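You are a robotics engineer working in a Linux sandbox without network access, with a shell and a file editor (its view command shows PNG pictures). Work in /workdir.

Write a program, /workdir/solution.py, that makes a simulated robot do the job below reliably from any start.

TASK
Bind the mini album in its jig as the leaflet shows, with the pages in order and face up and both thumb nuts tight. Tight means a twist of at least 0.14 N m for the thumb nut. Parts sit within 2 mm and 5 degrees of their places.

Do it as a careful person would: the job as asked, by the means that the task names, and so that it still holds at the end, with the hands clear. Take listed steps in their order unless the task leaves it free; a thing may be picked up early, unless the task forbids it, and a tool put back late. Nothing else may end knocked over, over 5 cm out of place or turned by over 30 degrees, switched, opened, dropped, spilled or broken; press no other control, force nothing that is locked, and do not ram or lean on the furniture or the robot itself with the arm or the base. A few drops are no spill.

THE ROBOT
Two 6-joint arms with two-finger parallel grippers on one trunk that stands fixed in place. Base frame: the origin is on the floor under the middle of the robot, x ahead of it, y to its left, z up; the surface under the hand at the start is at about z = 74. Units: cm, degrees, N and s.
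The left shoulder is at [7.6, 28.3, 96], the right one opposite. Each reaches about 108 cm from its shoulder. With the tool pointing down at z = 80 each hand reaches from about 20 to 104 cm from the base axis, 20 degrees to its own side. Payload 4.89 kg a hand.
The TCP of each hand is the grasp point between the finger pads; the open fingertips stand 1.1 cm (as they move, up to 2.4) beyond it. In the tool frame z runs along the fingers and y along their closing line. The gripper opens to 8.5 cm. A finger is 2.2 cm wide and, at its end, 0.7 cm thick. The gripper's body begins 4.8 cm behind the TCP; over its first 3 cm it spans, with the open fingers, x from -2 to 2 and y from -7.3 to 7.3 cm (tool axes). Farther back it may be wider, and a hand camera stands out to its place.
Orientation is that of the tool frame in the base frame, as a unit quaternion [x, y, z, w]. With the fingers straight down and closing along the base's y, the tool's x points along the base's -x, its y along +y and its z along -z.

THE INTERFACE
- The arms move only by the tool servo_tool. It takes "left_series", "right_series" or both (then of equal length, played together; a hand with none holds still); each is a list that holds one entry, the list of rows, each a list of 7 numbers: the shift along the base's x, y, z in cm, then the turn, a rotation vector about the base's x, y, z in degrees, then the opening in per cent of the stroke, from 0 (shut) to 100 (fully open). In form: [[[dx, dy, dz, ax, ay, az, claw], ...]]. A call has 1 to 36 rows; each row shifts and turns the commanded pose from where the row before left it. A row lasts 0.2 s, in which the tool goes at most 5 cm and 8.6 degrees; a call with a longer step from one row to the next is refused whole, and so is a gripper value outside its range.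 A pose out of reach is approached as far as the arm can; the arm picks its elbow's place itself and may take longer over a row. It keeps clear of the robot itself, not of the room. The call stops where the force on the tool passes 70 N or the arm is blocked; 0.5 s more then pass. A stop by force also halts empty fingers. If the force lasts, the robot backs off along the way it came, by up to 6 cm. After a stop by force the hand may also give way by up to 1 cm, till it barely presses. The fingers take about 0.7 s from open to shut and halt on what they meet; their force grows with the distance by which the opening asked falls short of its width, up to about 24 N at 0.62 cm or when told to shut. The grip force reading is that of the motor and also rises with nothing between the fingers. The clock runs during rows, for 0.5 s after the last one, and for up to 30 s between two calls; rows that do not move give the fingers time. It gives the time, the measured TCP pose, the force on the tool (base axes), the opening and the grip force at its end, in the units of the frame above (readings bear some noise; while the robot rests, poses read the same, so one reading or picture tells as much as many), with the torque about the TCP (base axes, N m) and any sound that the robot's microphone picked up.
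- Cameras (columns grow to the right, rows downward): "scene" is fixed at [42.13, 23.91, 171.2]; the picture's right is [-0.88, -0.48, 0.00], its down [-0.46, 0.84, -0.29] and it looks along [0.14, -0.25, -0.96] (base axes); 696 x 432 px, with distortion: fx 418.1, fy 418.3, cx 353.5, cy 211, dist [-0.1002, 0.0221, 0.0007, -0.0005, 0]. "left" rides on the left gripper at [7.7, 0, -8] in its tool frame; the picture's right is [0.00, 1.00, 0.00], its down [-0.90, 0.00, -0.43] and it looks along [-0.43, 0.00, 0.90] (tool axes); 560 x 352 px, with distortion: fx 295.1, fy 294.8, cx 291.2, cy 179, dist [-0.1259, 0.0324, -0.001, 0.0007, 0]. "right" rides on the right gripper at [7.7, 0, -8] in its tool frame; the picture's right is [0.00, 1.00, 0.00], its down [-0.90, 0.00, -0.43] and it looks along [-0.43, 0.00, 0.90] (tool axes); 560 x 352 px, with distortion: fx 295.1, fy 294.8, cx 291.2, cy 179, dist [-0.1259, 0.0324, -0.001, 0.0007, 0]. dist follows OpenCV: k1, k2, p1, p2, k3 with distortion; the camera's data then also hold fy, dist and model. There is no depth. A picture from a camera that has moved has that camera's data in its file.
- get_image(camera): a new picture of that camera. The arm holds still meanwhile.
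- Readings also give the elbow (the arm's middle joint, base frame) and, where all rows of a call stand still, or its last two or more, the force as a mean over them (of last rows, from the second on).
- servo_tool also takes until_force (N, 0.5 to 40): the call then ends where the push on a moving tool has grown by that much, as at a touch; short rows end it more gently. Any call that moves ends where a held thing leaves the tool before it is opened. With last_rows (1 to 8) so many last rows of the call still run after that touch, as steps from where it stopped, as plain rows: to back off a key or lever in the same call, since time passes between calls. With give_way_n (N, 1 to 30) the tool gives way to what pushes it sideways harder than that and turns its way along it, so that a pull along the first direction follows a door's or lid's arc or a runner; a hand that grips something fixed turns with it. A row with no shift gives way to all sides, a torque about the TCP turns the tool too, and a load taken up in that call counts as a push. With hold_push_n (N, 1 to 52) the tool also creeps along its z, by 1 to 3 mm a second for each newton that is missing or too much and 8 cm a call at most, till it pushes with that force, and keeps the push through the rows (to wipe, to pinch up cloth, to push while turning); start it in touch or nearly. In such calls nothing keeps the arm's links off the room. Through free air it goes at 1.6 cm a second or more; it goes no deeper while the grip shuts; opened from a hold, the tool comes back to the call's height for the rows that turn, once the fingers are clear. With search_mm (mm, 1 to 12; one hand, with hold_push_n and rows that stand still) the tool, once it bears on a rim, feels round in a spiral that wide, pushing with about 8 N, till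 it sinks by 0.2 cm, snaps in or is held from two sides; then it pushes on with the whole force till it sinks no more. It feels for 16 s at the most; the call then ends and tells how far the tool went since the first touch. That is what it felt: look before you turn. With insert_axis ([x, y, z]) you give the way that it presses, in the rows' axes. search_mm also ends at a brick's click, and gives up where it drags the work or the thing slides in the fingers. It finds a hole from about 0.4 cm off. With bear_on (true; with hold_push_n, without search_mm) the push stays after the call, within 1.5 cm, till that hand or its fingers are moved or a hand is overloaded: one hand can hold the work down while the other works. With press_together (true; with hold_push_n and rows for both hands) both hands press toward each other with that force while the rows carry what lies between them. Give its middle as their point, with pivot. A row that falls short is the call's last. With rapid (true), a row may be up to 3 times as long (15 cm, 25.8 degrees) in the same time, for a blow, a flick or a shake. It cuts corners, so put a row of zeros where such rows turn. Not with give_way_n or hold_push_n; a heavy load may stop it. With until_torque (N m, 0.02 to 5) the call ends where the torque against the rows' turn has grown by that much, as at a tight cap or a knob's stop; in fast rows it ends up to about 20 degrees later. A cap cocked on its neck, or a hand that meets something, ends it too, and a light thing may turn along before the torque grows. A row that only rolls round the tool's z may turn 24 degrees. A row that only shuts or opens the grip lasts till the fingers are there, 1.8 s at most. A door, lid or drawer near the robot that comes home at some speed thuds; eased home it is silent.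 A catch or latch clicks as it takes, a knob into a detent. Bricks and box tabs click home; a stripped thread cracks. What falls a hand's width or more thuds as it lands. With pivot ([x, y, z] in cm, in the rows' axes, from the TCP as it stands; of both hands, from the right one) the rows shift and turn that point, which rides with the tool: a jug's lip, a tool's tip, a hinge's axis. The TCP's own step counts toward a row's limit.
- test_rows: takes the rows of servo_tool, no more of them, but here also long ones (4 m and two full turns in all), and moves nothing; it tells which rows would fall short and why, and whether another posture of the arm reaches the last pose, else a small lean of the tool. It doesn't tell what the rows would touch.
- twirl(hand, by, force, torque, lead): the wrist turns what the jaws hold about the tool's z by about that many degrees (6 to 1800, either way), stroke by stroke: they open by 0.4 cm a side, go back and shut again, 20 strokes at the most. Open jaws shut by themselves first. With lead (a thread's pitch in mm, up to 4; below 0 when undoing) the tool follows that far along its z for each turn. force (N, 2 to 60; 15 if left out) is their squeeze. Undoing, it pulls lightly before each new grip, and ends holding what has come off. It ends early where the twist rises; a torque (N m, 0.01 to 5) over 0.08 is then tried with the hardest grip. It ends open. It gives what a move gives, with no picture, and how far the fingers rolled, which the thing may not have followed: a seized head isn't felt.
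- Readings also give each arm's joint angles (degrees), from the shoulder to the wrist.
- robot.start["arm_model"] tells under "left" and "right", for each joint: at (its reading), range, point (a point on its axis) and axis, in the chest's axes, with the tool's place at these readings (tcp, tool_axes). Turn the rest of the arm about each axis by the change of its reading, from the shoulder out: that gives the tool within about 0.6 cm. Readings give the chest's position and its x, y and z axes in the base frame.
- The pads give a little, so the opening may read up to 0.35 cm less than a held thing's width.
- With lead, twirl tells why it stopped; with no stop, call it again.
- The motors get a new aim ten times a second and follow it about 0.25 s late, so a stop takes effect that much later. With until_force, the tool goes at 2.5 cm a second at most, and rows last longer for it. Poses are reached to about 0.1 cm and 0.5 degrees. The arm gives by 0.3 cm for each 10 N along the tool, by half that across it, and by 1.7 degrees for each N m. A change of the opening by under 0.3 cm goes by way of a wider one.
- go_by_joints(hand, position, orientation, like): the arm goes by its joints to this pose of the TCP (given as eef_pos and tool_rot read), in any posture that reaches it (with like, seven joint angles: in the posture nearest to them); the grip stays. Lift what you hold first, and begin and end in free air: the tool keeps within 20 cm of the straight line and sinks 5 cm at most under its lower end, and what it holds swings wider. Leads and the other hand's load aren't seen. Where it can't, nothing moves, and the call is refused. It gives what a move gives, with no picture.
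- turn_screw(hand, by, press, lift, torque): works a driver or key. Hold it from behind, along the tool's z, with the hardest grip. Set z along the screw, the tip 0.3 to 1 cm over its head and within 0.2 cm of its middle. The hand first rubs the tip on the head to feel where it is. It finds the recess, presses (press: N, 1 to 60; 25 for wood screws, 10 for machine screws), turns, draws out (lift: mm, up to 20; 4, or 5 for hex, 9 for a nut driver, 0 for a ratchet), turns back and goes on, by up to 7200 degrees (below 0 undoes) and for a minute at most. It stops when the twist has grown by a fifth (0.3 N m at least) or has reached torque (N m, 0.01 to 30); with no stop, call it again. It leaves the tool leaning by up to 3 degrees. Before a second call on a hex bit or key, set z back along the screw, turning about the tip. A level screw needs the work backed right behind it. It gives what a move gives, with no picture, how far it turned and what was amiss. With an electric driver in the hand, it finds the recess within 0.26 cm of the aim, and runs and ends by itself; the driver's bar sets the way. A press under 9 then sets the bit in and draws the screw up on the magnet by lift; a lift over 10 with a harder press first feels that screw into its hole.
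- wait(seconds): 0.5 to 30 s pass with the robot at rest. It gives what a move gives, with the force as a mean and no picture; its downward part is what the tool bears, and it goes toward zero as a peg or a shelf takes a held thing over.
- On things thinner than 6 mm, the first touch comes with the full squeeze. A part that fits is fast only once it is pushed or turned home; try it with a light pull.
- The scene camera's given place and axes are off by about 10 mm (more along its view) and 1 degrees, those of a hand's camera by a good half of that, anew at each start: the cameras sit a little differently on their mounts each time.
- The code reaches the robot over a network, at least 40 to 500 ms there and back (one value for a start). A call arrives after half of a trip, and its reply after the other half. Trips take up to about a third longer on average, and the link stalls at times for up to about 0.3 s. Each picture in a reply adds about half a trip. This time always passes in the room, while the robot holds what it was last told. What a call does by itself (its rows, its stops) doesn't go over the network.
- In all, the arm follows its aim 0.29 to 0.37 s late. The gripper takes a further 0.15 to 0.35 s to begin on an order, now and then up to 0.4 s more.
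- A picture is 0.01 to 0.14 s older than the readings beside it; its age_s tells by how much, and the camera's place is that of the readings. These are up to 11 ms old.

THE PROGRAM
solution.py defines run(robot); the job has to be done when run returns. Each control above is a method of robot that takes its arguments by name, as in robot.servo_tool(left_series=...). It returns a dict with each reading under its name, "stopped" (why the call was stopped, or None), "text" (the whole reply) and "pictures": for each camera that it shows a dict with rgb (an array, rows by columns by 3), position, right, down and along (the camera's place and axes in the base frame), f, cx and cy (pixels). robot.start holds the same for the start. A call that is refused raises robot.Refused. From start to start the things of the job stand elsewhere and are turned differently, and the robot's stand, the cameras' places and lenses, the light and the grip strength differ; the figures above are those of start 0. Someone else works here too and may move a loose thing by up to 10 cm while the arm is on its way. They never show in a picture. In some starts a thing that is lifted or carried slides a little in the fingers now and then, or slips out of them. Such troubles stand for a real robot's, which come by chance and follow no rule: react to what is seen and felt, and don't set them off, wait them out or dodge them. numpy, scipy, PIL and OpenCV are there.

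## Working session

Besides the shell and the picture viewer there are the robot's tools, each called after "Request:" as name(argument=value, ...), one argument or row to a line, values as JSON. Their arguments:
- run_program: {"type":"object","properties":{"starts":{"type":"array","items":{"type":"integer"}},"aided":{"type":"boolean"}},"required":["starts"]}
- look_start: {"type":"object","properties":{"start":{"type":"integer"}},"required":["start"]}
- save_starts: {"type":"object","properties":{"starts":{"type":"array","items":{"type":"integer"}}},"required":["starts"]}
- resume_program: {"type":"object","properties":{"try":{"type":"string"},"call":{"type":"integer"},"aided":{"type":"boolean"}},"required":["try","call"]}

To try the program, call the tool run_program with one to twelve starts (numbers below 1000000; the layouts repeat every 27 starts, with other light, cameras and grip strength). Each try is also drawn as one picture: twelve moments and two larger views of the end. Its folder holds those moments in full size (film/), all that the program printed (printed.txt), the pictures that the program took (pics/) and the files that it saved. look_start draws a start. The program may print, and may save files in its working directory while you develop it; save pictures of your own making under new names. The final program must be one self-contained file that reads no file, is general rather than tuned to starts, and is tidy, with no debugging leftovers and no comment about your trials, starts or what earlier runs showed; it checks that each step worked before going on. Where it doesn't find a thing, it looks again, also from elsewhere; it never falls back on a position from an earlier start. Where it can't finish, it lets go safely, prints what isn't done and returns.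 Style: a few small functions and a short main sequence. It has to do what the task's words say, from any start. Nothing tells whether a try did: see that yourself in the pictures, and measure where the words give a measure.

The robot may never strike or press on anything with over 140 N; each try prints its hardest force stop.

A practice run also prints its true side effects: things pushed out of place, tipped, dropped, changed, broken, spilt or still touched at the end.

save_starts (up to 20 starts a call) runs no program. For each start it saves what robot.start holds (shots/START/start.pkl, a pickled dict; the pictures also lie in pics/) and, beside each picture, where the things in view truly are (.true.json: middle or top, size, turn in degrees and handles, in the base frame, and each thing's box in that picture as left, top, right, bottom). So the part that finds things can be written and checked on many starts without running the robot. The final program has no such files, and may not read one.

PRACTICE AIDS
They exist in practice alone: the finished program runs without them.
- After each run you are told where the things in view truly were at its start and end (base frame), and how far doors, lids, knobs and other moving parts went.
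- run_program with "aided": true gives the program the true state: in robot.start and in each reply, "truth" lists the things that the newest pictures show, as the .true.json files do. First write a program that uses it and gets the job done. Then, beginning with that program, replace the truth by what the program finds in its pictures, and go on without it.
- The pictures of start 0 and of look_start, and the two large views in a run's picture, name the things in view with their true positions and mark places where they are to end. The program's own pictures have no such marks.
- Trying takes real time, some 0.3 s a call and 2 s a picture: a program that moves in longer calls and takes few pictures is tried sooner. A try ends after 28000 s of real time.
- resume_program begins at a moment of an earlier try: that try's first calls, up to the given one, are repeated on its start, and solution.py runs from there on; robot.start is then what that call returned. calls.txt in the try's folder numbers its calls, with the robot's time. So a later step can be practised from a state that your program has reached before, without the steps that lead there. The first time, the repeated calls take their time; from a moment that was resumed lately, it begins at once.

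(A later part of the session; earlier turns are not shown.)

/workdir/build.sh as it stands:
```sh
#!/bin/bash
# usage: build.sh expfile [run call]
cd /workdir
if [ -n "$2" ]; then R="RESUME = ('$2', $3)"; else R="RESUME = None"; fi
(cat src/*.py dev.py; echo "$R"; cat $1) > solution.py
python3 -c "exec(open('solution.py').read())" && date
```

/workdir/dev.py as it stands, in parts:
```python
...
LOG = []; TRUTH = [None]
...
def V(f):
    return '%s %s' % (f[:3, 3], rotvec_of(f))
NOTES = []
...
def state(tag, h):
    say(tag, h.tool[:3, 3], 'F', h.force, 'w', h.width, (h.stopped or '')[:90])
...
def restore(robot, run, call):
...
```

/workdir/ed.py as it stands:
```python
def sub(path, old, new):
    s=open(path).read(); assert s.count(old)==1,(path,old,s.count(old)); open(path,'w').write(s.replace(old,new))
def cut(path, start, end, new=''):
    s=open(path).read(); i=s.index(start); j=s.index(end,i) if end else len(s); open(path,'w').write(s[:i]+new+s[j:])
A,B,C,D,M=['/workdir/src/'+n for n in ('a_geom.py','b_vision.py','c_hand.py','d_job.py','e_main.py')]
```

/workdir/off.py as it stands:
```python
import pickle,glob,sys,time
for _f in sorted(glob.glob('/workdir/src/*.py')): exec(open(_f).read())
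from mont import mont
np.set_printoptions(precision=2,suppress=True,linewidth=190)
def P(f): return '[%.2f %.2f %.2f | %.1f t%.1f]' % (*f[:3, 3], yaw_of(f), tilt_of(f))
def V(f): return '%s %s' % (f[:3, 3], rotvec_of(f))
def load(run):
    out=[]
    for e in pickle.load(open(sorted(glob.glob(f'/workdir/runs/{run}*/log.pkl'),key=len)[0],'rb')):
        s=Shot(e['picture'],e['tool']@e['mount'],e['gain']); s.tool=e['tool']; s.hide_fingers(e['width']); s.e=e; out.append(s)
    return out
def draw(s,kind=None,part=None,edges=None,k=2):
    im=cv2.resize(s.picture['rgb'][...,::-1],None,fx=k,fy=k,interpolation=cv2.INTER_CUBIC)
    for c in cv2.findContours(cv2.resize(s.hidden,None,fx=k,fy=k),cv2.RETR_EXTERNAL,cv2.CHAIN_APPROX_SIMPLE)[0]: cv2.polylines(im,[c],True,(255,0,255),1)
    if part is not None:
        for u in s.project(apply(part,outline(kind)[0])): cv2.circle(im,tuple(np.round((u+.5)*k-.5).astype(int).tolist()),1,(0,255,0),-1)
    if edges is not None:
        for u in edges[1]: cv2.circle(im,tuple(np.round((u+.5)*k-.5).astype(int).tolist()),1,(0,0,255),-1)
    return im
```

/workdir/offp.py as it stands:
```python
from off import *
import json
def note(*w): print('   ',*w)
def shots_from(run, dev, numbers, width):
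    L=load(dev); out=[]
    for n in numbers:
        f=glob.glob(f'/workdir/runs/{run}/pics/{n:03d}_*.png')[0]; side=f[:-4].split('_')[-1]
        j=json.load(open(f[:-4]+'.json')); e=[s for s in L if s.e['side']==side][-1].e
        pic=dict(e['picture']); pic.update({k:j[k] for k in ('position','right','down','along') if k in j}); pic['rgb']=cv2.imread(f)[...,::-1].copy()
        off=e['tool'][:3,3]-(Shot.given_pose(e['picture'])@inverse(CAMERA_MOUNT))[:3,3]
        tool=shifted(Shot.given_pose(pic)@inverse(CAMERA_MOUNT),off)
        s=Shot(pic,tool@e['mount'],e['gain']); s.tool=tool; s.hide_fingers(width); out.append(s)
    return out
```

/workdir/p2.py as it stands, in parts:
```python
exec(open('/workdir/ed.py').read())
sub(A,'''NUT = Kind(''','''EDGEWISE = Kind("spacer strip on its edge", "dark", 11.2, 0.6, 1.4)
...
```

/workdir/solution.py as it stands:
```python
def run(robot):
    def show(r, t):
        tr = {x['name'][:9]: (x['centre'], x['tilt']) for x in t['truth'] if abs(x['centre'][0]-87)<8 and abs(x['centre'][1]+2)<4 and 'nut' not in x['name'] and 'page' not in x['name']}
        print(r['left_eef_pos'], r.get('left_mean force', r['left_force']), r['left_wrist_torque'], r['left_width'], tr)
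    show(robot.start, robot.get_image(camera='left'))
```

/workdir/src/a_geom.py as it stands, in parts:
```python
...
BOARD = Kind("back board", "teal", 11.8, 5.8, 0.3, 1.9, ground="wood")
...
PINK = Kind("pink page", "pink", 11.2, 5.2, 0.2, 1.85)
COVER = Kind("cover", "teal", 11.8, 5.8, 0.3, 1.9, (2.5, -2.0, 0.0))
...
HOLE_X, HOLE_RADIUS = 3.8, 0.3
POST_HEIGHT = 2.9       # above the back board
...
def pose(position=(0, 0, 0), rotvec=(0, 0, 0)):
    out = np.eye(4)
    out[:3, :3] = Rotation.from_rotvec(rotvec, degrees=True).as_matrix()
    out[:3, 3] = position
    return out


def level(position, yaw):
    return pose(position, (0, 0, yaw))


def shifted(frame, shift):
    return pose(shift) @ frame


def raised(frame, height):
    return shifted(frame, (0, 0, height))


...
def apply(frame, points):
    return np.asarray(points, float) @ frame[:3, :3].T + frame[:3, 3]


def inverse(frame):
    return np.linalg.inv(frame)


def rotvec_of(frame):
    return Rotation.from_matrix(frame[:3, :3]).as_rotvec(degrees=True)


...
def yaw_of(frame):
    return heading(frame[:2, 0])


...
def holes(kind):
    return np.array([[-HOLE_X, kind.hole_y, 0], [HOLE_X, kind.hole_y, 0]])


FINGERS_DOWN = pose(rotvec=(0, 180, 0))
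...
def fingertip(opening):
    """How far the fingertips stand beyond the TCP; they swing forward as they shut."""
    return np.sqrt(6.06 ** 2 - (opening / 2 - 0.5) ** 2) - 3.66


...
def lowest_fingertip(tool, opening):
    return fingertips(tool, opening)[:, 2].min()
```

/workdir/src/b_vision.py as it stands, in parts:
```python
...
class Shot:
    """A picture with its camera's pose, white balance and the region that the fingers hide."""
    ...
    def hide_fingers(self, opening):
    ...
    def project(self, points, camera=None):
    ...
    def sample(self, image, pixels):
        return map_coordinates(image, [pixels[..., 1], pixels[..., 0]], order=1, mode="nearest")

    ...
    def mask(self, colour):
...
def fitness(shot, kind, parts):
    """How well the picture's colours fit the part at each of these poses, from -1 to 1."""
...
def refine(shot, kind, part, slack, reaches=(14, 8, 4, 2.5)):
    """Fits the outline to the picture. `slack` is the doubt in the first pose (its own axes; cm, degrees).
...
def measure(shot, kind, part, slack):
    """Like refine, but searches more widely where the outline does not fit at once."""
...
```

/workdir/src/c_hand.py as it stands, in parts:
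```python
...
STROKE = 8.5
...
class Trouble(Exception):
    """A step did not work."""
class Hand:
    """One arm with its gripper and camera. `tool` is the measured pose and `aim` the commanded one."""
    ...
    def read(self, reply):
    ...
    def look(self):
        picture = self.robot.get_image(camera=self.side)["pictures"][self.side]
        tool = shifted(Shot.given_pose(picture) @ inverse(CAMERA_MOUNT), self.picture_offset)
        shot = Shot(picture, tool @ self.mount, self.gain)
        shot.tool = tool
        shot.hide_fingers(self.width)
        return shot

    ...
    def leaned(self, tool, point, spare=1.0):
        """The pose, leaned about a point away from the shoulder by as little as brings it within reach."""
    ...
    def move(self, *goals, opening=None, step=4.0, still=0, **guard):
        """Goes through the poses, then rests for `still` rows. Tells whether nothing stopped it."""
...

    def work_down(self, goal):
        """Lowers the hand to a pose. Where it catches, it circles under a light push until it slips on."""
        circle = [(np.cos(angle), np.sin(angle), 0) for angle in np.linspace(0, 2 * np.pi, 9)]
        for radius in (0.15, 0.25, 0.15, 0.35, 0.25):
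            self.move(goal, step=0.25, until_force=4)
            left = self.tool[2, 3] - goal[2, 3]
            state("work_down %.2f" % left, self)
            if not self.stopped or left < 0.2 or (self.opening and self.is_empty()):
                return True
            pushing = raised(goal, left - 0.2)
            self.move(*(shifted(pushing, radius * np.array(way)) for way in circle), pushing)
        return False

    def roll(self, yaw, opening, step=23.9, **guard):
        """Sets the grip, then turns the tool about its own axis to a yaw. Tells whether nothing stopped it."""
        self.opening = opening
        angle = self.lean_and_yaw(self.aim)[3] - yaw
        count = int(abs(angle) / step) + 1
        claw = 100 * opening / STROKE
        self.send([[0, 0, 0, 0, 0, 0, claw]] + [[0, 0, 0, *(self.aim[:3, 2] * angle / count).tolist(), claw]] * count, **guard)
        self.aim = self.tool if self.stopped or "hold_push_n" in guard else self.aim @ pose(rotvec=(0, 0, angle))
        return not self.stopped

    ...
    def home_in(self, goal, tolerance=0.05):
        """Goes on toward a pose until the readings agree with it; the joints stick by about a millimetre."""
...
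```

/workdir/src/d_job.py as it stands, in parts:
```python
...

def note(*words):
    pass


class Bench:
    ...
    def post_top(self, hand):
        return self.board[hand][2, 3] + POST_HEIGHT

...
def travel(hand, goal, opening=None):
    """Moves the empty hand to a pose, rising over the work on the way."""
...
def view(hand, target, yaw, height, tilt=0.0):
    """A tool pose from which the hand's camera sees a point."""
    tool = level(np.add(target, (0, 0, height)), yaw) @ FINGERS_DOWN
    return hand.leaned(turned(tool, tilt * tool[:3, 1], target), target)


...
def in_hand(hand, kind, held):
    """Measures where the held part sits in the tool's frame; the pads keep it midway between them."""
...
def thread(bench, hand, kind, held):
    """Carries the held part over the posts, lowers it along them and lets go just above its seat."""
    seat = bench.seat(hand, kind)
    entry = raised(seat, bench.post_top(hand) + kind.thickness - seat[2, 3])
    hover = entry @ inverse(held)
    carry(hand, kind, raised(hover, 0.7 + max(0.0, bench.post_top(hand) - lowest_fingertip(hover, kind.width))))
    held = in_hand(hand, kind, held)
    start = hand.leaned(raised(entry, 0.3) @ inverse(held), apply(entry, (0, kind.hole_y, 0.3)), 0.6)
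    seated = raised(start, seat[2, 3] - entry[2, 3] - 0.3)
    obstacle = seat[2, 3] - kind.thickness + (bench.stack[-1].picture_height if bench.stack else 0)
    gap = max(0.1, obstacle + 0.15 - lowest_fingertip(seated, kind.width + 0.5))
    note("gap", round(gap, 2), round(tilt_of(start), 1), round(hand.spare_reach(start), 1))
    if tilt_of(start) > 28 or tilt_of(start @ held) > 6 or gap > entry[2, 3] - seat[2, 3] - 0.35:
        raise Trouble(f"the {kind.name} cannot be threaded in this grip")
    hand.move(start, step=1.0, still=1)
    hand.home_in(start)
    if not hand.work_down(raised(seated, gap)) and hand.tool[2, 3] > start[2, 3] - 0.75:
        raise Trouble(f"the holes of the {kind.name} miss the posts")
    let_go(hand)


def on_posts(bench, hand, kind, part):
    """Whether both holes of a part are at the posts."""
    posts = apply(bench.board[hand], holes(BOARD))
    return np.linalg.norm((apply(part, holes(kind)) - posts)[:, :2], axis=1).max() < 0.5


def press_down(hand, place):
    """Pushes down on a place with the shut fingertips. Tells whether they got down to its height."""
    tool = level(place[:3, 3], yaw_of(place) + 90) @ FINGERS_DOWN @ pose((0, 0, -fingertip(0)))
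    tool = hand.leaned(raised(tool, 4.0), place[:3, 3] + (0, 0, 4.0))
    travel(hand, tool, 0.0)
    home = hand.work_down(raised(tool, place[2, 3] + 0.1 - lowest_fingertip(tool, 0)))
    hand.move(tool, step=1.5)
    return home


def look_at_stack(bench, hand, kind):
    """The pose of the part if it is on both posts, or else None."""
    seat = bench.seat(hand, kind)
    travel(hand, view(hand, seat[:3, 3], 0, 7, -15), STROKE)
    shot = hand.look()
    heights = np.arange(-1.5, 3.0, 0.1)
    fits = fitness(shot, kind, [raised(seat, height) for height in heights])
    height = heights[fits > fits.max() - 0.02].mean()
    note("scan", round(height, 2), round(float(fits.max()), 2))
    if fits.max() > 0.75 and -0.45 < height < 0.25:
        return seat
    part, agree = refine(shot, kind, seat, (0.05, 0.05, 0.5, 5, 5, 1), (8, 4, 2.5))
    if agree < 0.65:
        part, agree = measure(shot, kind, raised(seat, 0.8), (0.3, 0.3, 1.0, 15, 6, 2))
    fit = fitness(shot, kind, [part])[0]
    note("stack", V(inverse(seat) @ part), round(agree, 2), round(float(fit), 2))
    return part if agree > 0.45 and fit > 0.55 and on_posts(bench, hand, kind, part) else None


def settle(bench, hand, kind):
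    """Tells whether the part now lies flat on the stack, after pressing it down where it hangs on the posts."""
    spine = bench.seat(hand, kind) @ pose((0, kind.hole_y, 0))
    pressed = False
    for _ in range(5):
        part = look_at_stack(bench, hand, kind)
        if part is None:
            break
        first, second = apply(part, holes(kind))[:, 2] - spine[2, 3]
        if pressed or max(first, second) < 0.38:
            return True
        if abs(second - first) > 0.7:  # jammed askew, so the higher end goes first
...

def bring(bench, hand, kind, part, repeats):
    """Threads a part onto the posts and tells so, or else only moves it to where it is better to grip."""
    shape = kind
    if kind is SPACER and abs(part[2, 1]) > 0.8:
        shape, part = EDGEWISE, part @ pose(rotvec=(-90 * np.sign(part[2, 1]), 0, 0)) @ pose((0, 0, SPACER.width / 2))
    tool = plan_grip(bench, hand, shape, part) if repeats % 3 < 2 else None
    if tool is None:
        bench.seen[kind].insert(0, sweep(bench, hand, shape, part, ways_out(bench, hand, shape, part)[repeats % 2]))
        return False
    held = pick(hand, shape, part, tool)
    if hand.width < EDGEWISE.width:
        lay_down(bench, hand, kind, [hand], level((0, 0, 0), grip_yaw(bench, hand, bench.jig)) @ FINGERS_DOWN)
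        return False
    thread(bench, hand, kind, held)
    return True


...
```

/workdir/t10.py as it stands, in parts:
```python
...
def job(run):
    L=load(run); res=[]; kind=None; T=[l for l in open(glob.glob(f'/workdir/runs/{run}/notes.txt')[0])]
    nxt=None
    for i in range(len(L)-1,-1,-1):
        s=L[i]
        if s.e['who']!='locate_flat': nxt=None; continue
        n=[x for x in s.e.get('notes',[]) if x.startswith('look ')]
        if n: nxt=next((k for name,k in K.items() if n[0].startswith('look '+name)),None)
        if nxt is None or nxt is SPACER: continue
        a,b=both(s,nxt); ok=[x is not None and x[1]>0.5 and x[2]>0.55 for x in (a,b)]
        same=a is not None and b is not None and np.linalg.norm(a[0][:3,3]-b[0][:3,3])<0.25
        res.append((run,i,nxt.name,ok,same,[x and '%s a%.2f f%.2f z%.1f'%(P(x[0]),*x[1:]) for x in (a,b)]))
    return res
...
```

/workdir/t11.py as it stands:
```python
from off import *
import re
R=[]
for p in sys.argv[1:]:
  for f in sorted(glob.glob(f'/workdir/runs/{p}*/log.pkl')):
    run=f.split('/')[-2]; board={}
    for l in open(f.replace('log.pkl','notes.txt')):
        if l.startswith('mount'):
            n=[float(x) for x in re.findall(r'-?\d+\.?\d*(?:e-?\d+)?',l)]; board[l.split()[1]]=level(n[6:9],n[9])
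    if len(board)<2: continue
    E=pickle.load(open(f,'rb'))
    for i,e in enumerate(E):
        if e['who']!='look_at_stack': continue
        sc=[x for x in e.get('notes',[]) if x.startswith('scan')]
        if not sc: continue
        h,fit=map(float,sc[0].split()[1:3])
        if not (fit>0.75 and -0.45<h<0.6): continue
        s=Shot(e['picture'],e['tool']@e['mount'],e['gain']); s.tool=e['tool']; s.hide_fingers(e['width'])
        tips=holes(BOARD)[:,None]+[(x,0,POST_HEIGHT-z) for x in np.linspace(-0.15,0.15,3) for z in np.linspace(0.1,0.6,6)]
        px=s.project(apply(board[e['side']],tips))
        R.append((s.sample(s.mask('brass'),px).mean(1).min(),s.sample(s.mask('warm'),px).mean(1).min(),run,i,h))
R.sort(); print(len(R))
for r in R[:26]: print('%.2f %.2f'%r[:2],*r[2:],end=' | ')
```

```bash
cd /workdir; ls -d runs/*/log.pkl | cut -d/ -f2 | cut -c1-3 | uniq -c | tr '\n' ' '; sed -i 's/        if not sc: continue/        sc=sc or ["scan 0 1"]/; s/s.sample(s.mask(.brass.),px).mean(1).min(),s.sample(s.mask(.warm.),px).mean(1).min()/s.sample(s.mask("brass"),px).mean(),s.sample(s.mask("brass"),px).mean(1).min()/' t11.py; timeout 570 python3 t11.py 018 019 020 021 022 023 037
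```

```text
      1 003       1 004       1 005       2 006       2 007       2 011       1 012       1 014       1 015       1 016       1 017       1 018       1 019       3 020       6 021      12 022       1 023       1 024       1 025       1 026       6 027      12 028       4 029      12 030      12 031      12 032      12 033      12 035       2 037 Traceback (most recent call last):
  File "/workdir/t11.py", line 7, in <module>
    for l in open(f.replace('log.pkl','notes.txt')):
             ~~~~^^^^^^^^^^^^^^^^^^^^^^^^^^^^^^^^^^
FileNotFoundError: [Errno 2] No such file or directory: '/workdir/runs/018_start26/notes.txt'
```

```bash
cd /workdir; sed -i "s/    for l in open(f.replace('log.pkl','notes.txt')):/    for l in open(glob.glob(f.replace('log.pkl','notes.txt'))[0] if glob.glob(f.replace('log.pkl','notes.txt')) else f.replace('log.pkl','printed.txt')):/" t11.py; timeout 570 python3 t11.py 019 020 021 022 023 031 032 033 037
```

```text
238
0.00 0.00 037_start45 25 0.5 | 0.00 0.00 037_start45 26 0.45 | 0.00 0.00 037_start45 29 -0.3 | 0.00 0.00 037_start45 32 -0.05 | 0.00 0.00 037_start45 35 -0.35 | 0.00 0.00 037_start45 42 -0.3 | 0.55 0.36 020_start8 32 0.0 | 0.59 0.52 031_start2 46 0.2 | 0.59 0.48 022_start16 46 0.0 | 0.61 0.41 031_start25 29 0.1 | 0.63 0.53 031_start2 45 0.4 | 0.65 0.54 021_start18 22 0.0 | 0.65 0.49 022_start18 44 0.0 | 0.67 0.56 022_start3 28 0.0 | 0.68 0.47 031_start16 32 0.1 | 0.69 0.57 032_start5 22 0.05 | 0.69 0.49 022_start5 43 0.0 | 0.70 0.53 022_start5 46 0.0 | 0.71 0.65 022_start16 42 0.0 | 0.71 0.63 021_start0 44 0.0 | 0.71 0.54 022_start5 28 0.0 | 0.71 0.58 021_start18 44 0.0 | 0.72 0.51 022_start3 41 0.0 | 0.74 0.53 033_start18 22 0.15 | 0.74 0.48 033_start3 99 -0.1 | 0.74 0.51 022_start23 41 0.0 | 
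```

```bash
cd /workdir; tail -n 8 runs/036_start45/calls.txt | tr '\n' ';'; (cat src/*.py; cat <<'E'
def run(robot):
    hand = Hand(robot, 'right')
    def show():
        t = robot.get_image(camera='right')
        for x in t['truth']:
            if abs(x['centre'][0]-87)<8 and abs(x['centre'][1]+2)<5: print(x['name'], x['centre'], x['yaw'], x['tilt'], x['foot_top_z'])
        print()
    travel(hand, view(hand, (86, -2, 76), 0, 7, -15), STROKE); show()
    travel(hand, view(hand, (86, -8, 76), 90, 4, -25), STROKE); show()
E
) > solution.py; sed -i 's/^def note(\*words):/def P(x): pass\ndef note(*words):/' solution.py
```

```text
312 565.3 s servo_tool;313 566.5 s servo_tool;314 568.2 s servo_tool;315 569.6 s servo_tool;316 571.4 s servo_tool;317 572.8 s servo_tool;318 574.0 s servo_tool;319 577.4 s servo_tool;
```

Request:
resume_program(
  try="036_start45",
  call=317,
  aided=true,
)

```text
start 45: the program crashed; ended at 573 s after 0 calls; force stops 0; side effects: none; picture: runs/041_start45/film.png
truly, at the start (base frame, cm): album page middle [74.9, -22.0, 75.4], turned -94.0 degrees; spacer strip middle [100.9, 21.8, 75.3], turned -92.0 degrees; album page middle [93.6, 22.1, 75.4], turned -92.0 degrees; spacer strip middle [92.3, -23.0, 75.3], turned -94.0 degrees; album page middle [76.8, 22.8, 75.4], turned -92.0 degrees; spacer strip middle [97.6, -23.4, 75.3], turned -94.0 degrees; album page middle [85.2, 22.4, 75.3], turned -92.0 degrees; album cover middle [83.8, -22.5, 75.3], turned -94.0 degrees; thumb nut middle [75.3, -10.2, 74.7], turned 107.0 degrees; thumb nut middle [96.1, -2.2, 74.7], turned -17.0 degrees; clock tower middle [76.7, -69.0, 76.0], turned -90.0 degrees
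truly, at the end (base frame, cm): album page middle [86.2, -2.0, 75.7], turned -89.0 degrees; spacer strip middle [88.0, -2.0, 75.9], turned -90.0 degrees; album page middle [86.2, -1.9, 76.2], turned -90.0 degrees; spacer strip middle [88.0, -2.0, 76.9], turned -89.0 degrees; album page middle [86.2, -1.9, 76.7], turned -90.0 degrees; spacer strip middle [88.0, -1.9, 76.4], turned -90.0 degrees; album page middle [86.2, -2.0, 77.1], turned -89.0 degrees; album cover middle [86.1, -2.0, 77.5], turned -91.0 degrees; thumb nut middle [88.0, -5.8, 78.4], turned 127.0 degrees; thumb nut middle [88.0, 1.8, 78.4], turned 47.0 degrees; album back board middle [86.1, -2.0, 76.8], turned -90.0 degrees; ribbed rest middle [88.1, 22.3, 74.6], turned -92.0 degrees; ribbed rest middle [85.8, -22.6, 74.6], turned -94.0 degrees; leaflet middle [122.7, -9.4, 87.1], turned -91.0 degrees
Traceback (most recent call last):
  File "solution.py", line 1509, in run
    hand = Hand(robot, 'right')
  File "solution.py", line 538, in __init__
    given = Shot.given_pose(robot.start["pictures"][side]) @ inverse(CAMERA_MOUNT)
                            ~~~~~~~~~~~~~~~~~~~~~~~^^^^^^
KeyError: 'right'
```

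```bash
cd /workdir; (cat src/*.py; cat <<'E'
def P(x): pass
def run(robot):
    robot.start = robot.get_image(camera='right') | {k: v for k, v in robot.start.items() if k != 'pictures'}
    hand = Hand(robot, 'right')
    def show():
        t = robot.get_image(camera='right')
        for x in t['truth']:
            if abs(x['centre'][0]-87)<8 and abs(x['centre'][1]+2)<5: print(x['name'], x['centre'], x['yaw'], x['tilt'], x['foot_top_z'])
        print()
    travel(hand, view(hand, (86, -2, 76), 0, 7, -15), STROKE); show()
    travel(hand, view(hand, (86, -8, 76), 90, 4, -25), STROKE); show()
E
) > solution.py
```

```text
(no output)
```

Request:
resume_program(
  try="036_start45",
  call=317,
  aided=true,
)

```text
start 45: the program crashed; ended at 576 s after 2 calls; force stops 0; side effects: none; picture: runs/042_start45/film.png
truly, at the start (base frame, cm): album page middle [74.9, -22.0, 75.4], turned -94.0 degrees; spacer strip middle [100.9, 21.8, 75.3], turned -92.0 degrees; album page middle [93.6, 22.1, 75.4], turned -92.0 degrees; spacer strip middle [92.3, -23.0, 75.3], turned -94.0 degrees; album page middle [76.8, 22.8, 75.4], turned -92.0 degrees; spacer strip middle [97.6, -23.4, 75.3], turned -94.0 degrees; album page middle [85.2, 22.4, 75.3], turned -92.0 degrees; album cover middle [83.8, -22.5, 75.3], turned -94.0 degrees; thumb nut middle [75.3, -10.2, 74.7], turned 107.0 degrees; thumb nut middle [96.1, -2.2, 74.7], turned -17.0 degrees; clock tower middle [76.7, -69.0, 76.0], turned -90.0 degrees
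truly, at the end (base frame, cm): album page middle [86.2, -2.0, 75.7], turned -89.0 degrees; album page middle [86.2, -1.9, 76.2], turned -90.0 degrees; album page middle [86.2, -1.9, 76.7], turned -90.0 degrees; album cover middle [86.1, -2.0, 77.5], turned -91.0 degrees; thumb nut middle [88.0, -5.8, 78.4], turned 127.0 degrees; thumb nut middle [88.0, 1.8, 78.4], turned 47.0 degrees; album back board middle [86.1, -2.0, 76.8], turned -90.0 degrees; ribbed rest middle [85.8, -22.6, 74.6], turned -94.0 degrees; ribbed rest middle [88.1, 22.3, 74.6], turned -92.0 degrees; leaflet middle [122.7, -9.4, 87.1], turned -91.0 degrees
Traceback (most recent call last):
  File "solution.py", line 1516, in run
    travel(hand, view(hand, (86, -2, 76), 0, 7, -15), STROKE); show()
    ~~~~~~^^^^^^^^^^^^^^^^^^^^^^^^^^^^^^^^^^^^^^^^^^^^^^^^^^^
  File "solution.py", line 741, in travel
    raise Trouble(f"the {hand.side} arm was stopped on its way: {hand.stopped}")
<run_path>.Trouble: the right arm was stopped on its way: it fell short
```

Request:
resume_program(
  try="036_start45",
  call=319,
  aided=true,
)

```text
start 45: the program ran to its end; ended at 585 s after 5 calls; force stops 0; side effects: none; picture: runs/043_start45/film.png
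truly, at the start (base frame, cm): album page middle [74.9, -22.0, 75.4], turned -94.0 degrees; spacer strip middle [100.9, 21.8, 75.3], turned -92.0 degrees; album page middle [93.6, 22.1, 75.4], turned -92.0 degrees; spacer strip middle [92.3, -23.0, 75.3], turned -94.0 degrees; album page middle [76.8, 22.8, 75.4], turned -92.0 degrees; spacer strip middle [97.6, -23.4, 75.3], turned -94.0 degrees; album page middle [85.2, 22.4, 75.3], turned -92.0 degrees; album cover middle [83.8, -22.5, 75.3], turned -94.0 degrees; thumb nut middle [75.3, -10.2, 74.7], turned 107.0 degrees; thumb nut middle [96.1, -2.2, 74.7], turned -17.0 degrees; clock tower middle [76.7, -69.0, 76.0], turned -90.0 degrees
truly, at the end (base frame, cm): album page middle [86.2, -2.0, 75.7], turned -89.0 degrees; spacer strip middle [88.0, -2.0, 75.9], turned -90.0 degrees; album page middle [86.2, -1.9, 76.2], turned -90.0 degrees; spacer strip middle [88.0, -2.0, 76.9], turned -89.0 degrees; album page middle [86.2, -1.9, 76.7], turned -90.0 degrees; spacer strip middle [88.0, -1.9, 76.4], turned -90.0 degrees; album page middle [86.2, -2.0, 77.1], turned -89.0 degrees; album cover middle [86.1, -2.0, 77.5], turned -91.0 degrees; thumb nut middle [88.0, -5.8, 78.4], turned 127.0 degrees; thumb nut middle [88.0, 1.8, 78.4], turned 47.0 degrees; album back board middle [86.1, -2.0, 76.8], turned -90.0 degrees; ribbed rest middle [85.8, -22.6, 74.6], turned -94.0 degrees; ribbed rest middle [88.1, 22.3, 74.6], turned -92.0 degrees; leaflet middle [122.7, -9.4, 87.1], turned -91.0 degrees
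album page [86.2, -2.0, 75.7] -89.0 0 [75.5, 76.0]
album page [86.2, -1.9, 76.2] -90.0 0 [76.0, 76.5]
album page [86.2, -1.9, 76.7] -90.0 0 [76.5, 77.0]
album cover [86.1, -2.0, 77.5] -91.0 0 [77.4, 77.7]
thumb nut [88.0, -5.8, 78.4] 127.0 0 [77.7, 79.1]
thumb nut [88.0, 1.8, 78.4] 47.0 0 [77.7, 79.1]
album back board [86.1, -2.0, 76.8] -90.0 0 [75.2, 78.4]

album page [86.2, -2.0, 75.7] -89.0 0 [75.5, 76.0]
spacer strip [88.0, -2.0, 75.9] -90.0 0 [75.7, 76.0]
album page [86.2, -1.9, 76.2] -90.0 0 [76.0, 76.5]
spacer strip [88.0, -2.0, 76.9] -89.0 0 [76.7, 77.0]
album page [86.2, -1.9, 76.7] -90.0 0 [76.5, 77.0]
spacer strip [88.0, -1.9, 76.4] -90.0 0 [76.2, 76.5]
album page [86.2, -2.0, 77.1] -89.0 0 [77.0, 77.2]
album cover [86.1, -2.0, 77.5] -91.0 0 [77.4, 77.7]
thumb nut [88.0, -5.8, 78.4] 127.0 0 [77.7, 79.1]
thumb nut [88.0, 1.8, 78.4] 47.0 0 [77.7, 79.1]
album back board [86.1, -2.0, 76.8] -90.0 0 [75.2, 78.4]
```

```bash
cd /workdir; ls runs/043_start45/pics | grep png | tr '\n' ' '; python3 - <<'E'
import cv2,glob,numpy as np,pickle
f=sorted(glob.glob('/workdir/runs/043_start45/pics/*_right.png'))[-2:]
cv2.imwrite('/workdir/my/b1.png',np.hstack([cv2.resize(cv2.imread(x)[60:300,130:450],None,fx=2.5,fy=2.5,interpolation=cv2.INTER_CUBIC) for x in f]))
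E=pickle.load(open('/workdir/runs/037_start46/log.pkl','rb'))
for e in E[-16:]:
    print(e['who'],[(t['name'][-5:],t['foot_top_z'],t['tilt']) for t in e['truth'] if t['name'] in('album cover','thumb nut') and t['centre'][2]>77],[n[:60] for n in e.get('notes',[]) if n.startswith(('scan','album','nut'))])
E
```

```text
368_right.png 370_right.png 372_right.png look_at_stack [] ['scan -0.15 0.88']
locate_flat [] []
locate_flat [] []
in_hand [] []
look_at_stack [] ['scan 0.1 0.93']
locate_flat [] []
in_hand [('cover', [79.7, 80.1], 0)] []
look_at_stack [('cover', [77.2, 77.5], 0)] ['scan 0.0 0.82']
locate_nut [('cover', [77.2, 77.5], 0)] []
locate_nut [('cover', [77.2, 77.5], 0)] []
look_at_album [('cover', [77.2, 77.5], 0), ('b nut', [78.0, 79.4], 0)] ['album [-0.    0.02 -0.01] [-0.02 -0.25  0.34]', 'nut [-0.03 -0.01  0.4 ] [0. 0. 0.] 1.0 [1.] [0.96 1.   0.77]']
look_at_album [('cover', [77.2, 77.5], 0), ('b nut', [77.5, 78.9], 0)] ['album [ 0.02 -0.01 -0.01] [-0.18 -0.3   0.49]', 'nut [-0.   -0.01 -0.1 ] [ 0.  0. -0.] 0.92 [1.] [1.   0.79 0']
locate_nut [('cover', [77.2, 77.5], 0), ('b nut', [77.5, 78.9], 0)] []
locate_nut [('cover', [77.2, 77.5], 0), ('b nut', [77.5, 78.9], 0)] []
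look_at_album [('cover', [77.2, 77.5], 0), ('b nut', [77.5, 78.9], 0), ('b nut', [78.0, 79.4], 0)] ['album [-0.02 -0.02  0.03] [-0.14 -0.12  0.33]', 'nut [-0.04  0.02  0.36] [-0.  0. -0.] 1.0 [1.] [0.95 1.   0.']
look_at_album [('cover', [77.2, 77.5], 0), ('b nut', [77.5, 78.9], 0), ('b nut', [77.5, 78.9], 0)] ['album [ 0.07 -0.1   0.05] [ 0.05 -0.3   0.37]', 'nut [ 0.05 -0.01 -0.15] [ 0. -0. -0.] 0.96 [1.] [1.   0.76 0']
```

View /workdir/my/b1.png

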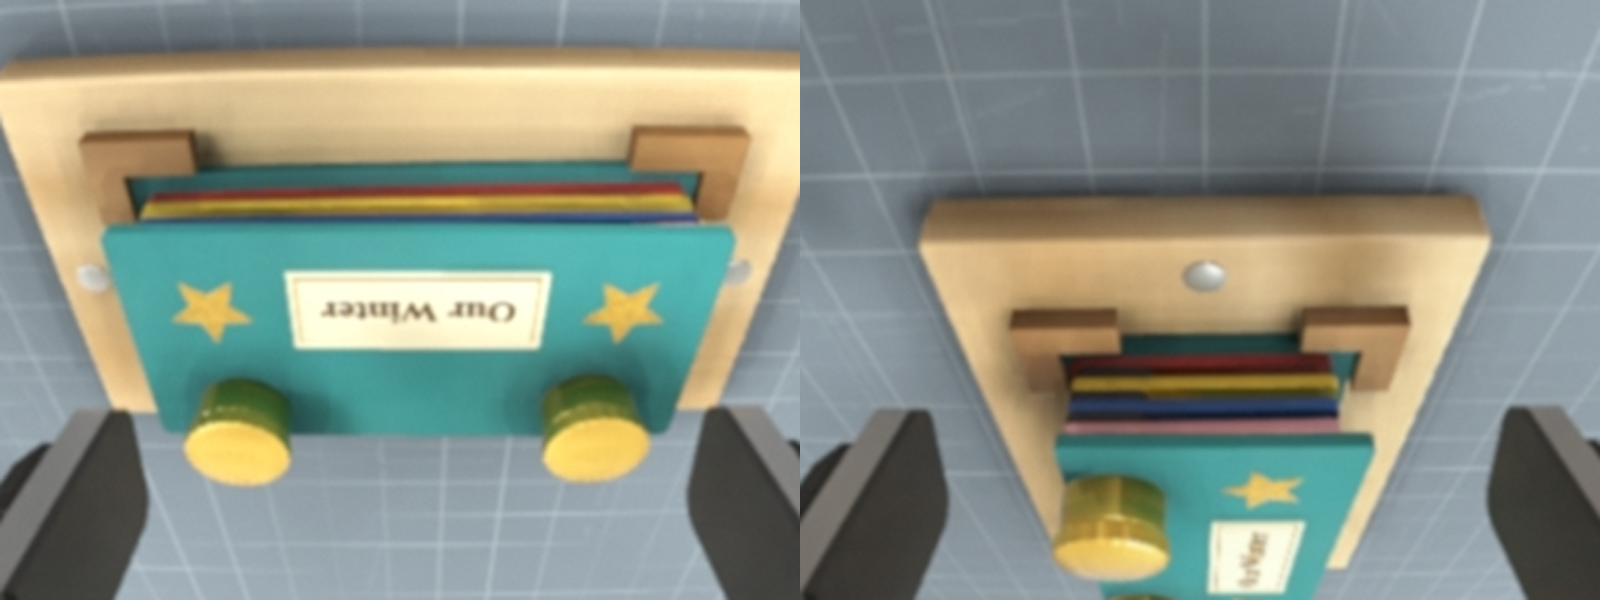

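```bash
cd /workdir; sed -n 200,290p runs/036_start45/calls.txt | sed 's/ s servo_tool//; s/ s get_image/ IMG/' | tr '\n' ';'; cat > solution.py <<'E'
def run(robot):
    for cam in ('right', 'scene'):
        for x in robot.get_image(camera=cam)['truth']:
            if x['name'] in ('album cover', 'thumb nut'): print(x['name'], x['centre'], x['yaw'], x['tilt'], x['foot_top_z'])
E
```

```text
200 339.8;201 341.0;202 342.4;203 345.2;204 346.6;205 348.1;206 349.5;207 353.1;208 353.2 IMG;209 354.9;210 355.0 IMG;211 356.5;212 356.6 IMG;213 358.8;214 360.7;215 361.9;216 363.9;217 366.1;218 367.3;219 369.8;220 371.6;221 373.0;222 374.4;223 378.4;224 381.5;225 381.6 IMG;226 383.1;227 383.2 IMG;228 385.1;229 387.1;230 389.1;231 391.6;232 392.7;233 394.9;234 396.2;235 397.2;236 398.4;237 400.4;238 403.5;239 405.1;240 406.4;241 411.8;242 411.9 IMG;243 413.9;244 415.1;245 416.3;246 418.1;247 419.3;248 420.5;249 421.6;250 422.8;251 424.0;252 427.0;253 430.8;254 434.8;255 438.7;256 442.7;257 446.5;258 450.5;259 454.2;260 457.9;261 460.0;262 461.8;263 463.6;264 465.2;265 466.6;266 468.4;267 468.5 IMG;268 471.2;269 471.4 IMG;270 474.5;271 477.1;272 477.2 IMG;273 478.7;274 478.8 IMG;275 480.9;276 482.9;277 484.1;278 486.1;279 488.3;280 489.5;281 491.9;282 493.3;283 494.3;284 496.0;285 498.9;286 500.7;287 502.1;288 506.7;289 506.8 IMG;290 508.1;
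```

Request:
resume_program(
  try="036_start45",
  call=208,
  aided=true,
)

```text
start 45: the program ran to its end; ended at 354 s after 2 calls; force stops 0; side effects: none; picture: runs/044_start45/film.png
truly, at the start (base frame, cm): album page middle [74.9, -22.0, 75.4], turned -94.0 degrees; spacer strip middle [100.9, 21.8, 75.3], turned -92.0 degrees; album page middle [93.6, 22.1, 75.4], turned -92.0 degrees; spacer strip middle [92.3, -23.0, 75.3], turned -94.0 degrees; album page middle [76.8, 22.8, 75.4], turned -92.0 degrees; spacer strip middle [97.6, -23.4, 75.3], turned -94.0 degrees; album page middle [85.2, 22.4, 75.3], turned -92.0 degrees; album cover middle [83.8, -22.5, 75.3], turned -94.0 degrees; thumb nut middle [75.3, -10.2, 74.7], turned 107.0 degrees; thumb nut middle [96.1, -2.2, 74.7], turned -17.0 degrees; clock tower middle [76.7, -69.0, 76.0], turned -90.0 degrees
truly, at the end (base frame, cm): album page middle [86.2, -2.0, 75.7], turned -90.0 degrees; spacer strip middle [88.0, -2.0, 75.9], turned -91.0 degrees; album page middle [86.2, -2.0, 76.2], turned -90.0 degrees; spacer strip middle [88.0, -2.0, 76.9], turned -89.0 degrees; album page middle [86.2, -2.0, 76.7], turned -90.0 degrees; spacer strip middle [88.0, -2.0, 76.4], turned -90.0 degrees; album page middle [86.2, -2.0, 77.1], turned -90.0 degrees; album cover middle [86.1, -2.0, 77.5], turned -91.0 degrees; thumb nut middle [75.3, -10.2, 74.7], turned 107.0 degrees; thumb nut middle [96.1, -2.2, 74.7], turned -17.0 degrees; album back board middle [86.1, -2.0, 76.8], turned -90.0 degrees; ribbed rest middle [85.8, -22.6, 74.6], turned -94.0 degrees; ribbed rest middle [88.1, 22.3, 74.6], turned -92.0 degrees; leaflet middle [122.7, -9.4, 87.1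], turned -91.0 degrees
album cover [86.1, -2.0, 77.5] -91.0 2 [77.2, 77.8]
thumb nut [75.3, -10.2, 74.7] 107.0 0 [74.0, 75.4]
thumb nut [96.1, -2.2, 74.7] -17.0 0 [74.0, 75.4]
album cover [86.1, -2.0, 77.5] -91.0 2 [77.2, 77.8]
thumb nut [75.3, -10.2, 74.7] 107.0 0 [74.0, 75.4]
thumb nut [96.1, -2.2, 74.7] -17.0 0 [74.0, 75.4]
```

Request:
resume_program(
  try="036_start45",
  call=242,
  aided=true,
)

```text
start 45: the program ran to its end; ended at 412 s after 2 calls; force stops 0; side effects: none; picture: runs/045_start45/film.png
truly, at the start (base frame, cm): album page middle [74.9, -22.0, 75.4], turned -94.0 degrees; spacer strip middle [100.9, 21.8, 75.3], turned -92.0 degrees; album page middle [93.6, 22.1, 75.4], turned -92.0 degrees; spacer strip middle [92.3, -23.0, 75.3], turned -94.0 degrees; album page middle [76.8, 22.8, 75.4], turned -92.0 degrees; spacer strip middle [97.6, -23.4, 75.3], turned -94.0 degrees; album page middle [85.2, 22.4, 75.3], turned -92.0 degrees; album cover middle [83.8, -22.5, 75.3], turned -94.0 degrees; thumb nut middle [75.3, -10.2, 74.7], turned 107.0 degrees; thumb nut middle [96.1, -2.2, 74.7], turned -17.0 degrees; clock tower middle [76.7, -69.0, 76.0], turned -90.0 degrees
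truly, at the end (base frame, cm): album page middle [86.2, -2.0, 75.7], turned -90.0 degrees; album page middle [86.2, -2.0, 76.2], turned -90.0 degrees; album page middle [86.2, -2.0, 76.7], turned -91.0 degrees; album page middle [86.2, -2.0, 77.1], turned -90.0 degrees; album cover middle [86.2, -2.0, 77.5], turned -91.0 degrees; thumb nut middle [75.3, -10.2, 74.7], turned 107.0 degrees; thumb nut middle [88.0, 1.8, 78.7], turned -154.0 degrees; album back board middle [86.1, -2.0, 76.8], turned -90.0 degrees; ribbed rest middle [88.1, 22.3, 74.6], turned -92.0 degrees; ribbed rest middle [85.8, -22.6, 74.6], turned -94.0 degrees; leaflet middle [122.7, -9.4, 87.1], turned -91.0 degrees
album cover [86.2, -2.0, 77.5] -91.0 2 [77.2, 77.8]
thumb nut [75.3, -10.2, 74.7] 107.0 0 [74.0, 75.4]
thumb nut [88.0, 1.8, 78.7] -154.0 0 [78.0, 79.4]
album cover [86.2, -2.0, 77.5] -91.0 2 [77.2, 77.8]
thumb nut [75.3, -10.2, 74.7] 107.0 0 [74.0, 75.4]
thumb nut [88.0, 1.8, 78.7] -154.0 0 [78.0, 79.4]
```

```bash
cd /workdir; cat > t12.py <<'E'
from offp import *
import re
def boards(run):
    b={}
    f=f'/workdir/runs/{run}/notes.txt'
    for l in open(f if glob.glob(f) else f.replace('notes','printed')):
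        if l.startswith('mount'):
            n=[float(x) for x in re.findall(r'-?\d+\.?\d*(?:e-?\d+)?',l)]; b[l.split()[1]]=level(n[6:9],n[9])
    return b
def rel(s,board):
    seat=raised(board,2.0)
    part,agree=refine(s,COVER,seat,(0.05,0.05,0.5,5,5,1),(8,4,2.5))
    return apply(part,holes(COVER))[:,2]-seat[2,3], rotvec_of(inverse(seat)@part)[:2], round(agree,2), fitness(s,COVER,[part])[0]
b=boards('037_start45')
print('caught',rel(shots_from('036_start45','037_start45',[246],8.5)[0],b['right']))
for p in ('020','021','022','028','030','037'):
  for f in sorted(glob.glob(f'/workdir/runs/{p}*/log.pkl')):
    run=f.split('/')[-2]; b=boards(run); E=[e for e in pickle.load(open(f,'rb')) if e['who']=='look_at_stack']
    if len(b)<2 or not E: continue
    e=E[-1]; s=Shot(e['picture'],e['tool']@e['mount'],e['gain']); s.tool=e['tool']; s.hide_fingers(e['width'])
    r=rel(s,b[e['side']])
    if r[3]>0.7: print(run[:3]+run[9:],r[0],r[1],r[2],end=' | ')
E
timeout 500 python3 t12.py
```

```text
caught (array([0.24, 0.18]), array([1.86, 0.41]), np.float64(0.87), np.float32(0.82775617))
0210 [0.11 0.08] [0.45 0.29] 0.9 | 0211 [-0.02  0.01] [-0.37 -0.23] 0.85 | 02118 [-0.01 -0.01] [0.15 0.  ] 0.92 | 02123 [0.03 0.05] [ 0.07 -0.09] 0.94 | 02124 [ 0.   -0.01] [-0.41  0.12] 0.87 | 0217 [0.08 0.05] [0.56 0.3 ] 0.88 | 0220 [0.02 0.04] [ 0.29 -0.1 ] 0.87 | 02211 [0.06 0.05] [0.12 0.11] 0.9 | 02214 [0.04 0.04] [0.34 0.  ] 0.9 | 02215 [0.03 0.04] [-0.05 -0.05] 0.92 | 02216 [0.02 0.01] [-0.15  0.07] 0.85 | 02218 [ 0.02 -0.04] [-0.04  0.48] 0.9 | 0222 [0.17 0.11] [1.5  0.45] 0.9 | 0223 [0.23 0.13] [0.69 0.79] 0.87 | 0225 [0.03 0.01] [-0.29  0.11] 0.92 | 0226 [0.02 0.02] [-0.28 -0.  ] 0.9 | 0229 [0.05 0.04] [-0.    0.03] 0.9 | 0281 [0.25 0.25] [ 2.79 -0.04] 0.9 | 02820 [0.07 0.06] [0.51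 0.11] 0.92 | 0286 [ 0.03 -0.  ] [0.04 0.23] 0.92 | 0300 [0.07 0.01] [-0.29  0.46] 0.9 | 0301 [0.04 0.07] [ 0.31 -0.22] 0.88 | 03019 [0.03 0.06] [-0.13 -0.27] 0.85 | 03025 [0.1  0.09] [0.57 0.06] 0.9 | 0304 [0.17 0.15] [1.4  0.18] 0.92 | 03745 [-0.15 -0.22] [6.25 0.56] 1.0 | 03746 [0.03 0.06] [-0.09 -0.23] 0.9 | 
```

```bash
cd /workdir; python3 - <<'E'
exec(open('/workdir/ed.py').read())
cut(C,'    def work_down(','    def roll(','''    def circle(self, centre, radius):
        angles = np.linspace(0, 2 * np.pi, 9)
        self.move(*(shifted(centre, (radius * np.cos(angle), radius * np.sin(angle), 0)) for angle in angles), centre)

    def work_down(self, goal):
        """Lowers the hand to a pose. Where it catches, it circles under a light push until it slips on.

        It gives up when what it holds twists or leaves the fingers."""
        width = self.width
        for radius in (0.15, 0.25, 0.15, 0.35, 0.25):
            self.move(goal, step=0.25, until_force=4)
            left = self.tool[2, 3] - goal[2, 3]
            state("work_down %.2f" % left, self)
            if not self.stopped or left < 0.2:
                return True
            if self.width < width - 0.15:
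                break
            self.circle(raised(goal, left - 0.2), radius)
        return False

''')
sub(D,'''    held = in_hand(hand, kind, held)
    start = hand''','''    width = hand.width
    held = in_hand(hand, kind, held)
    start = hand''')
sub(D,'''    hand.home_in(start)
    if not hand.work_down''','''    hand.home_in(start)
    if hand.width < width - 0.06:
        raise Trouble(f"the {kind.name} has twisted in the fingers")
    if not hand.work_down''')
cut(D,'def press_down(','def bring(','''def press_down(hand, place):
    """Pushes down on a place with the shut fingertips and works it round. Tells whether they got down to its height."""
    tool = level(place[:3, 3], yaw_of(place) + 90) @ FINGERS_DOWN @ pose((0, 0, -fingertip(0)))
    tool = hand.leaned(raised(tool, 4.0), place[:3, 3] + (0, 0, 4.0))
    travel(hand, tool, 0.0)
    home = hand.work_down(raised(tool, place[2, 3] + 0.1 - lowest_fingertip(tool, 0)))
    if home and not hand.move(raised(hand.aim, -0.5), step=0.25, until_force=3):
        state("x wiggle", hand)
        hand.circle(raised(hand.aim, -0.15), 0.2)
        state("x wiggled", hand)
    hand.move(tool, step=1.5)
    return home


def posts_show(bench, hand, shot):
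    """Whether the picture has the tips of the posts where they belong."""
    tips = holes(BOARD)[:, None] + [(x, 0, POST_HEIGHT - z) for x, z in product((-0.15, 0, 0.15), (0.1, 0.3, 0.5))]
    return shot.sample(shot.mask("brass"), shot.project(apply(bench.board[hand], tips))).mean() > 0.2


def look_at_stack(bench, hand, kind):
    """The pose of the part if it is on both posts, or else None."""
    seat = bench.seat(hand, kind)
    travel(hand, view(hand, seat[:3, 3], 0, 7, -15), STROKE)
    shot = hand.look()
    heights = np.arange(-1.5, 3.0, 0.1)
    fits = fitness(shot, kind, [raised(seat, height) for height in heights])
    height = heights[fits > fits.max() - 0.02].mean()
    note("scan", round(height, 2), round(float(fits.max()), 2))
    if fits.max() > 0.75 and seat[2, 3] + height < bench.post_top(hand) - 0.7 and not posts_show(bench, hand, shot):
        raise Trouble("the back board has left its place in the jig")
    part, agree = refine(shot, kind, seat, (0.05, 0.05, 0.5, 5, 5, 1), (8, 4, 2.5))
    if fits.max() > 0.75 and -0.45 < height < 0.25:
        note("x fine", kind.name, apply(part, holes(kind))[:, 2] - seat[2, 3], round(agree, 2))
        return part if kind in (PINK, COVER) and agree > 0.65 else seat
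    if agree < 0.65:
        part, agree = measure(shot, kind, raised(seat, 0.8), (0.3, 0.3, 1.0, 15, 6, 2))
    fit = fitness(shot, kind, [part])[0]
    note("stack", V(inverse(seat) @ part), round(agree, 2), round(float(fit), 2))
    return part if agree > 0.45 and fit > 0.55 and on_posts(bench, hand, kind, part) else None


def settle(bench, hand, kind):
    """Tells whether the part now lies flat on the stack, after pressing it down where it hangs on the posts."""
    spine = bench.seat(hand, kind) @ pose((0, kind.hole_y, 0))
    presses = 0
    for _ in range(7):
        part = look_at_stack(bench, hand, kind)
        if part is None:
            break
        first, second = apply(part, holes(kind))[:, 2] - spine[2, 3]
        if max(first, second) < (0.12 if kind is COVER else 0.25) or presses == (3 if kind is COVER else 1):
            return True
        if abs(second - first) > 0.7:  # jammed askew, so the higher end goes first
            press_down(hand, spine @ pose((np.sign(second - first) * (HOLE_X + 1.4), 0, max(0.0, min(first, second)))))
        else:
            presses += press_down(hand, spine)
    return False


''')
E
cat > exp12.py <<'E'
def main(robot):
    bench = restore(robot, '037_start45', 196)
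    for h in bench.hands:
        h.read(robot.start); h.aim, h.opening = h.tool, h.width
    bench.busy = hand = bench.hands[0]
    r = settle(bench, hand, COVER)
    print(r, '\n'.join(n[:110] for n in NOTES))
    for e in LOG: print([(t['foot_top_z'], t['tilt']) for t in e['truth'] if t['name'] in ('album cover', 'album back board')])
E
./build.sh exp12.py
```

```text
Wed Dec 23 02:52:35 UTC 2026
```

Request:
resume_program(
  try="036_start45",
  call=208,
  aided=true,
)

```text
start 45: the program ran to its end; ended at 395 s after 23 calls; force stops 0; side effects: none; picture: runs/046_start45/film.png
truly, at the start (base frame, cm): album page middle [74.9, -22.0, 75.4], turned -94.0 degrees; spacer strip middle [100.9, 21.8, 75.3], turned -92.0 degrees; album page middle [93.6, 22.1, 75.4], turned -92.0 degrees; spacer strip middle [92.3, -23.0, 75.3], turned -94.0 degrees; album page middle [76.8, 22.8, 75.4], turned -92.0 degrees; spacer strip middle [97.6, -23.4, 75.3], turned -94.0 degrees; album page middle [85.2, 22.4, 75.3], turned -92.0 degrees; album cover middle [83.8, -22.5, 75.3], turned -94.0 degrees; thumb nut middle [75.3, -10.2, 74.7], turned 107.0 degrees; thumb nut middle [96.1, -2.2, 74.7], turned -17.0 degrees; clock tower middle [76.7, -69.0, 76.0], turned -90.0 degrees
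truly, at the end (base frame, cm): album page middle [86.2, -2.0, 75.7], turned -90.0 degrees; album page middle [86.2, -2.0, 76.2], turned -90.0 degrees; album page middle [86.2, -2.0, 76.7], turned -90.0 degrees; album cover middle [86.2, -2.0, 77.5], turned -91.0 degrees; thumb nut middle [75.3, -10.2, 74.7], turned 107.0 degrees; thumb nut middle [96.1, -2.2, 74.7], turned -17.0 degrees; album back board middle [86.1, -2.0, 76.8], turned -90.0 degrees; ribbed rest middle [85.8, -22.6, 74.6], turned -94.0 degrees; ribbed rest middle [88.1, 22.3, 74.6], turned -92.0 degrees; leaflet middle [122.7, -9.4, 87.1], turned -91.0 degrees
True scan 0.2 0.82
x fine cover [0.24 0.18] 0.88
work_down 0.04 [87.93 -1.98 80.12] F [ 0.5 -1.1  0.1] w 0.0 
x wiggle [87.93 -1.98 80.03] F [-0.1  0.   0.8] w 0.0 stopped in row 3 (right hand): the force on the tool cha
x wiggled [88.05 -2.05 80.03] F [ 0.7 -2.2  4.1] w 0.0 
scan 0.2 0.84
x fine cover [0.25 0.19] 0.83
work_down -0.02 [87.92 -2.03 80.06] F [0.3 0.4 0. ] w 0.0 
x wiggle [87.92 -2.03 80.01] F [-0.3  0.   1.5] w 0.0 stopped in row 3 (right hand): the force on the tool cha
x wiggled [88.01 -2.04 79.99] F [ 1.4 -1.8  4.2] w 0.0 
scan 0.15 0.81
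x fine cover [0.21 0.14] 0.88
work_down 0.02 [87.96 -1.97 80.1 ] F [ 0.1  0.2 -0.4] w 0.01 
x wiggle [87.96 -1.96 80.01] F [0.5 0.1 1.1] w 0.01 stopped in row 3 (right hand): the force on the tool chang
x wiggled [88.04 -2.04 79.99] F [ 2.2 -0.3  2.1] w 0.01 
scan 0.25 0.84
stack [0.   0.04 0.12] [ 1.    0.76 -0.42] 0.85 0.86
[([77.2, 77.8], 2), ([75.2, 78.4], 0)]
[([77.2, 77.7], 1), ([75.2, 78.4], 0)]
[([77.2, 77.7], 1), ([75.2, 78.4], 0)]
[([77.2, 77.7], 1), ([75.2, 78.4], 0)]
```

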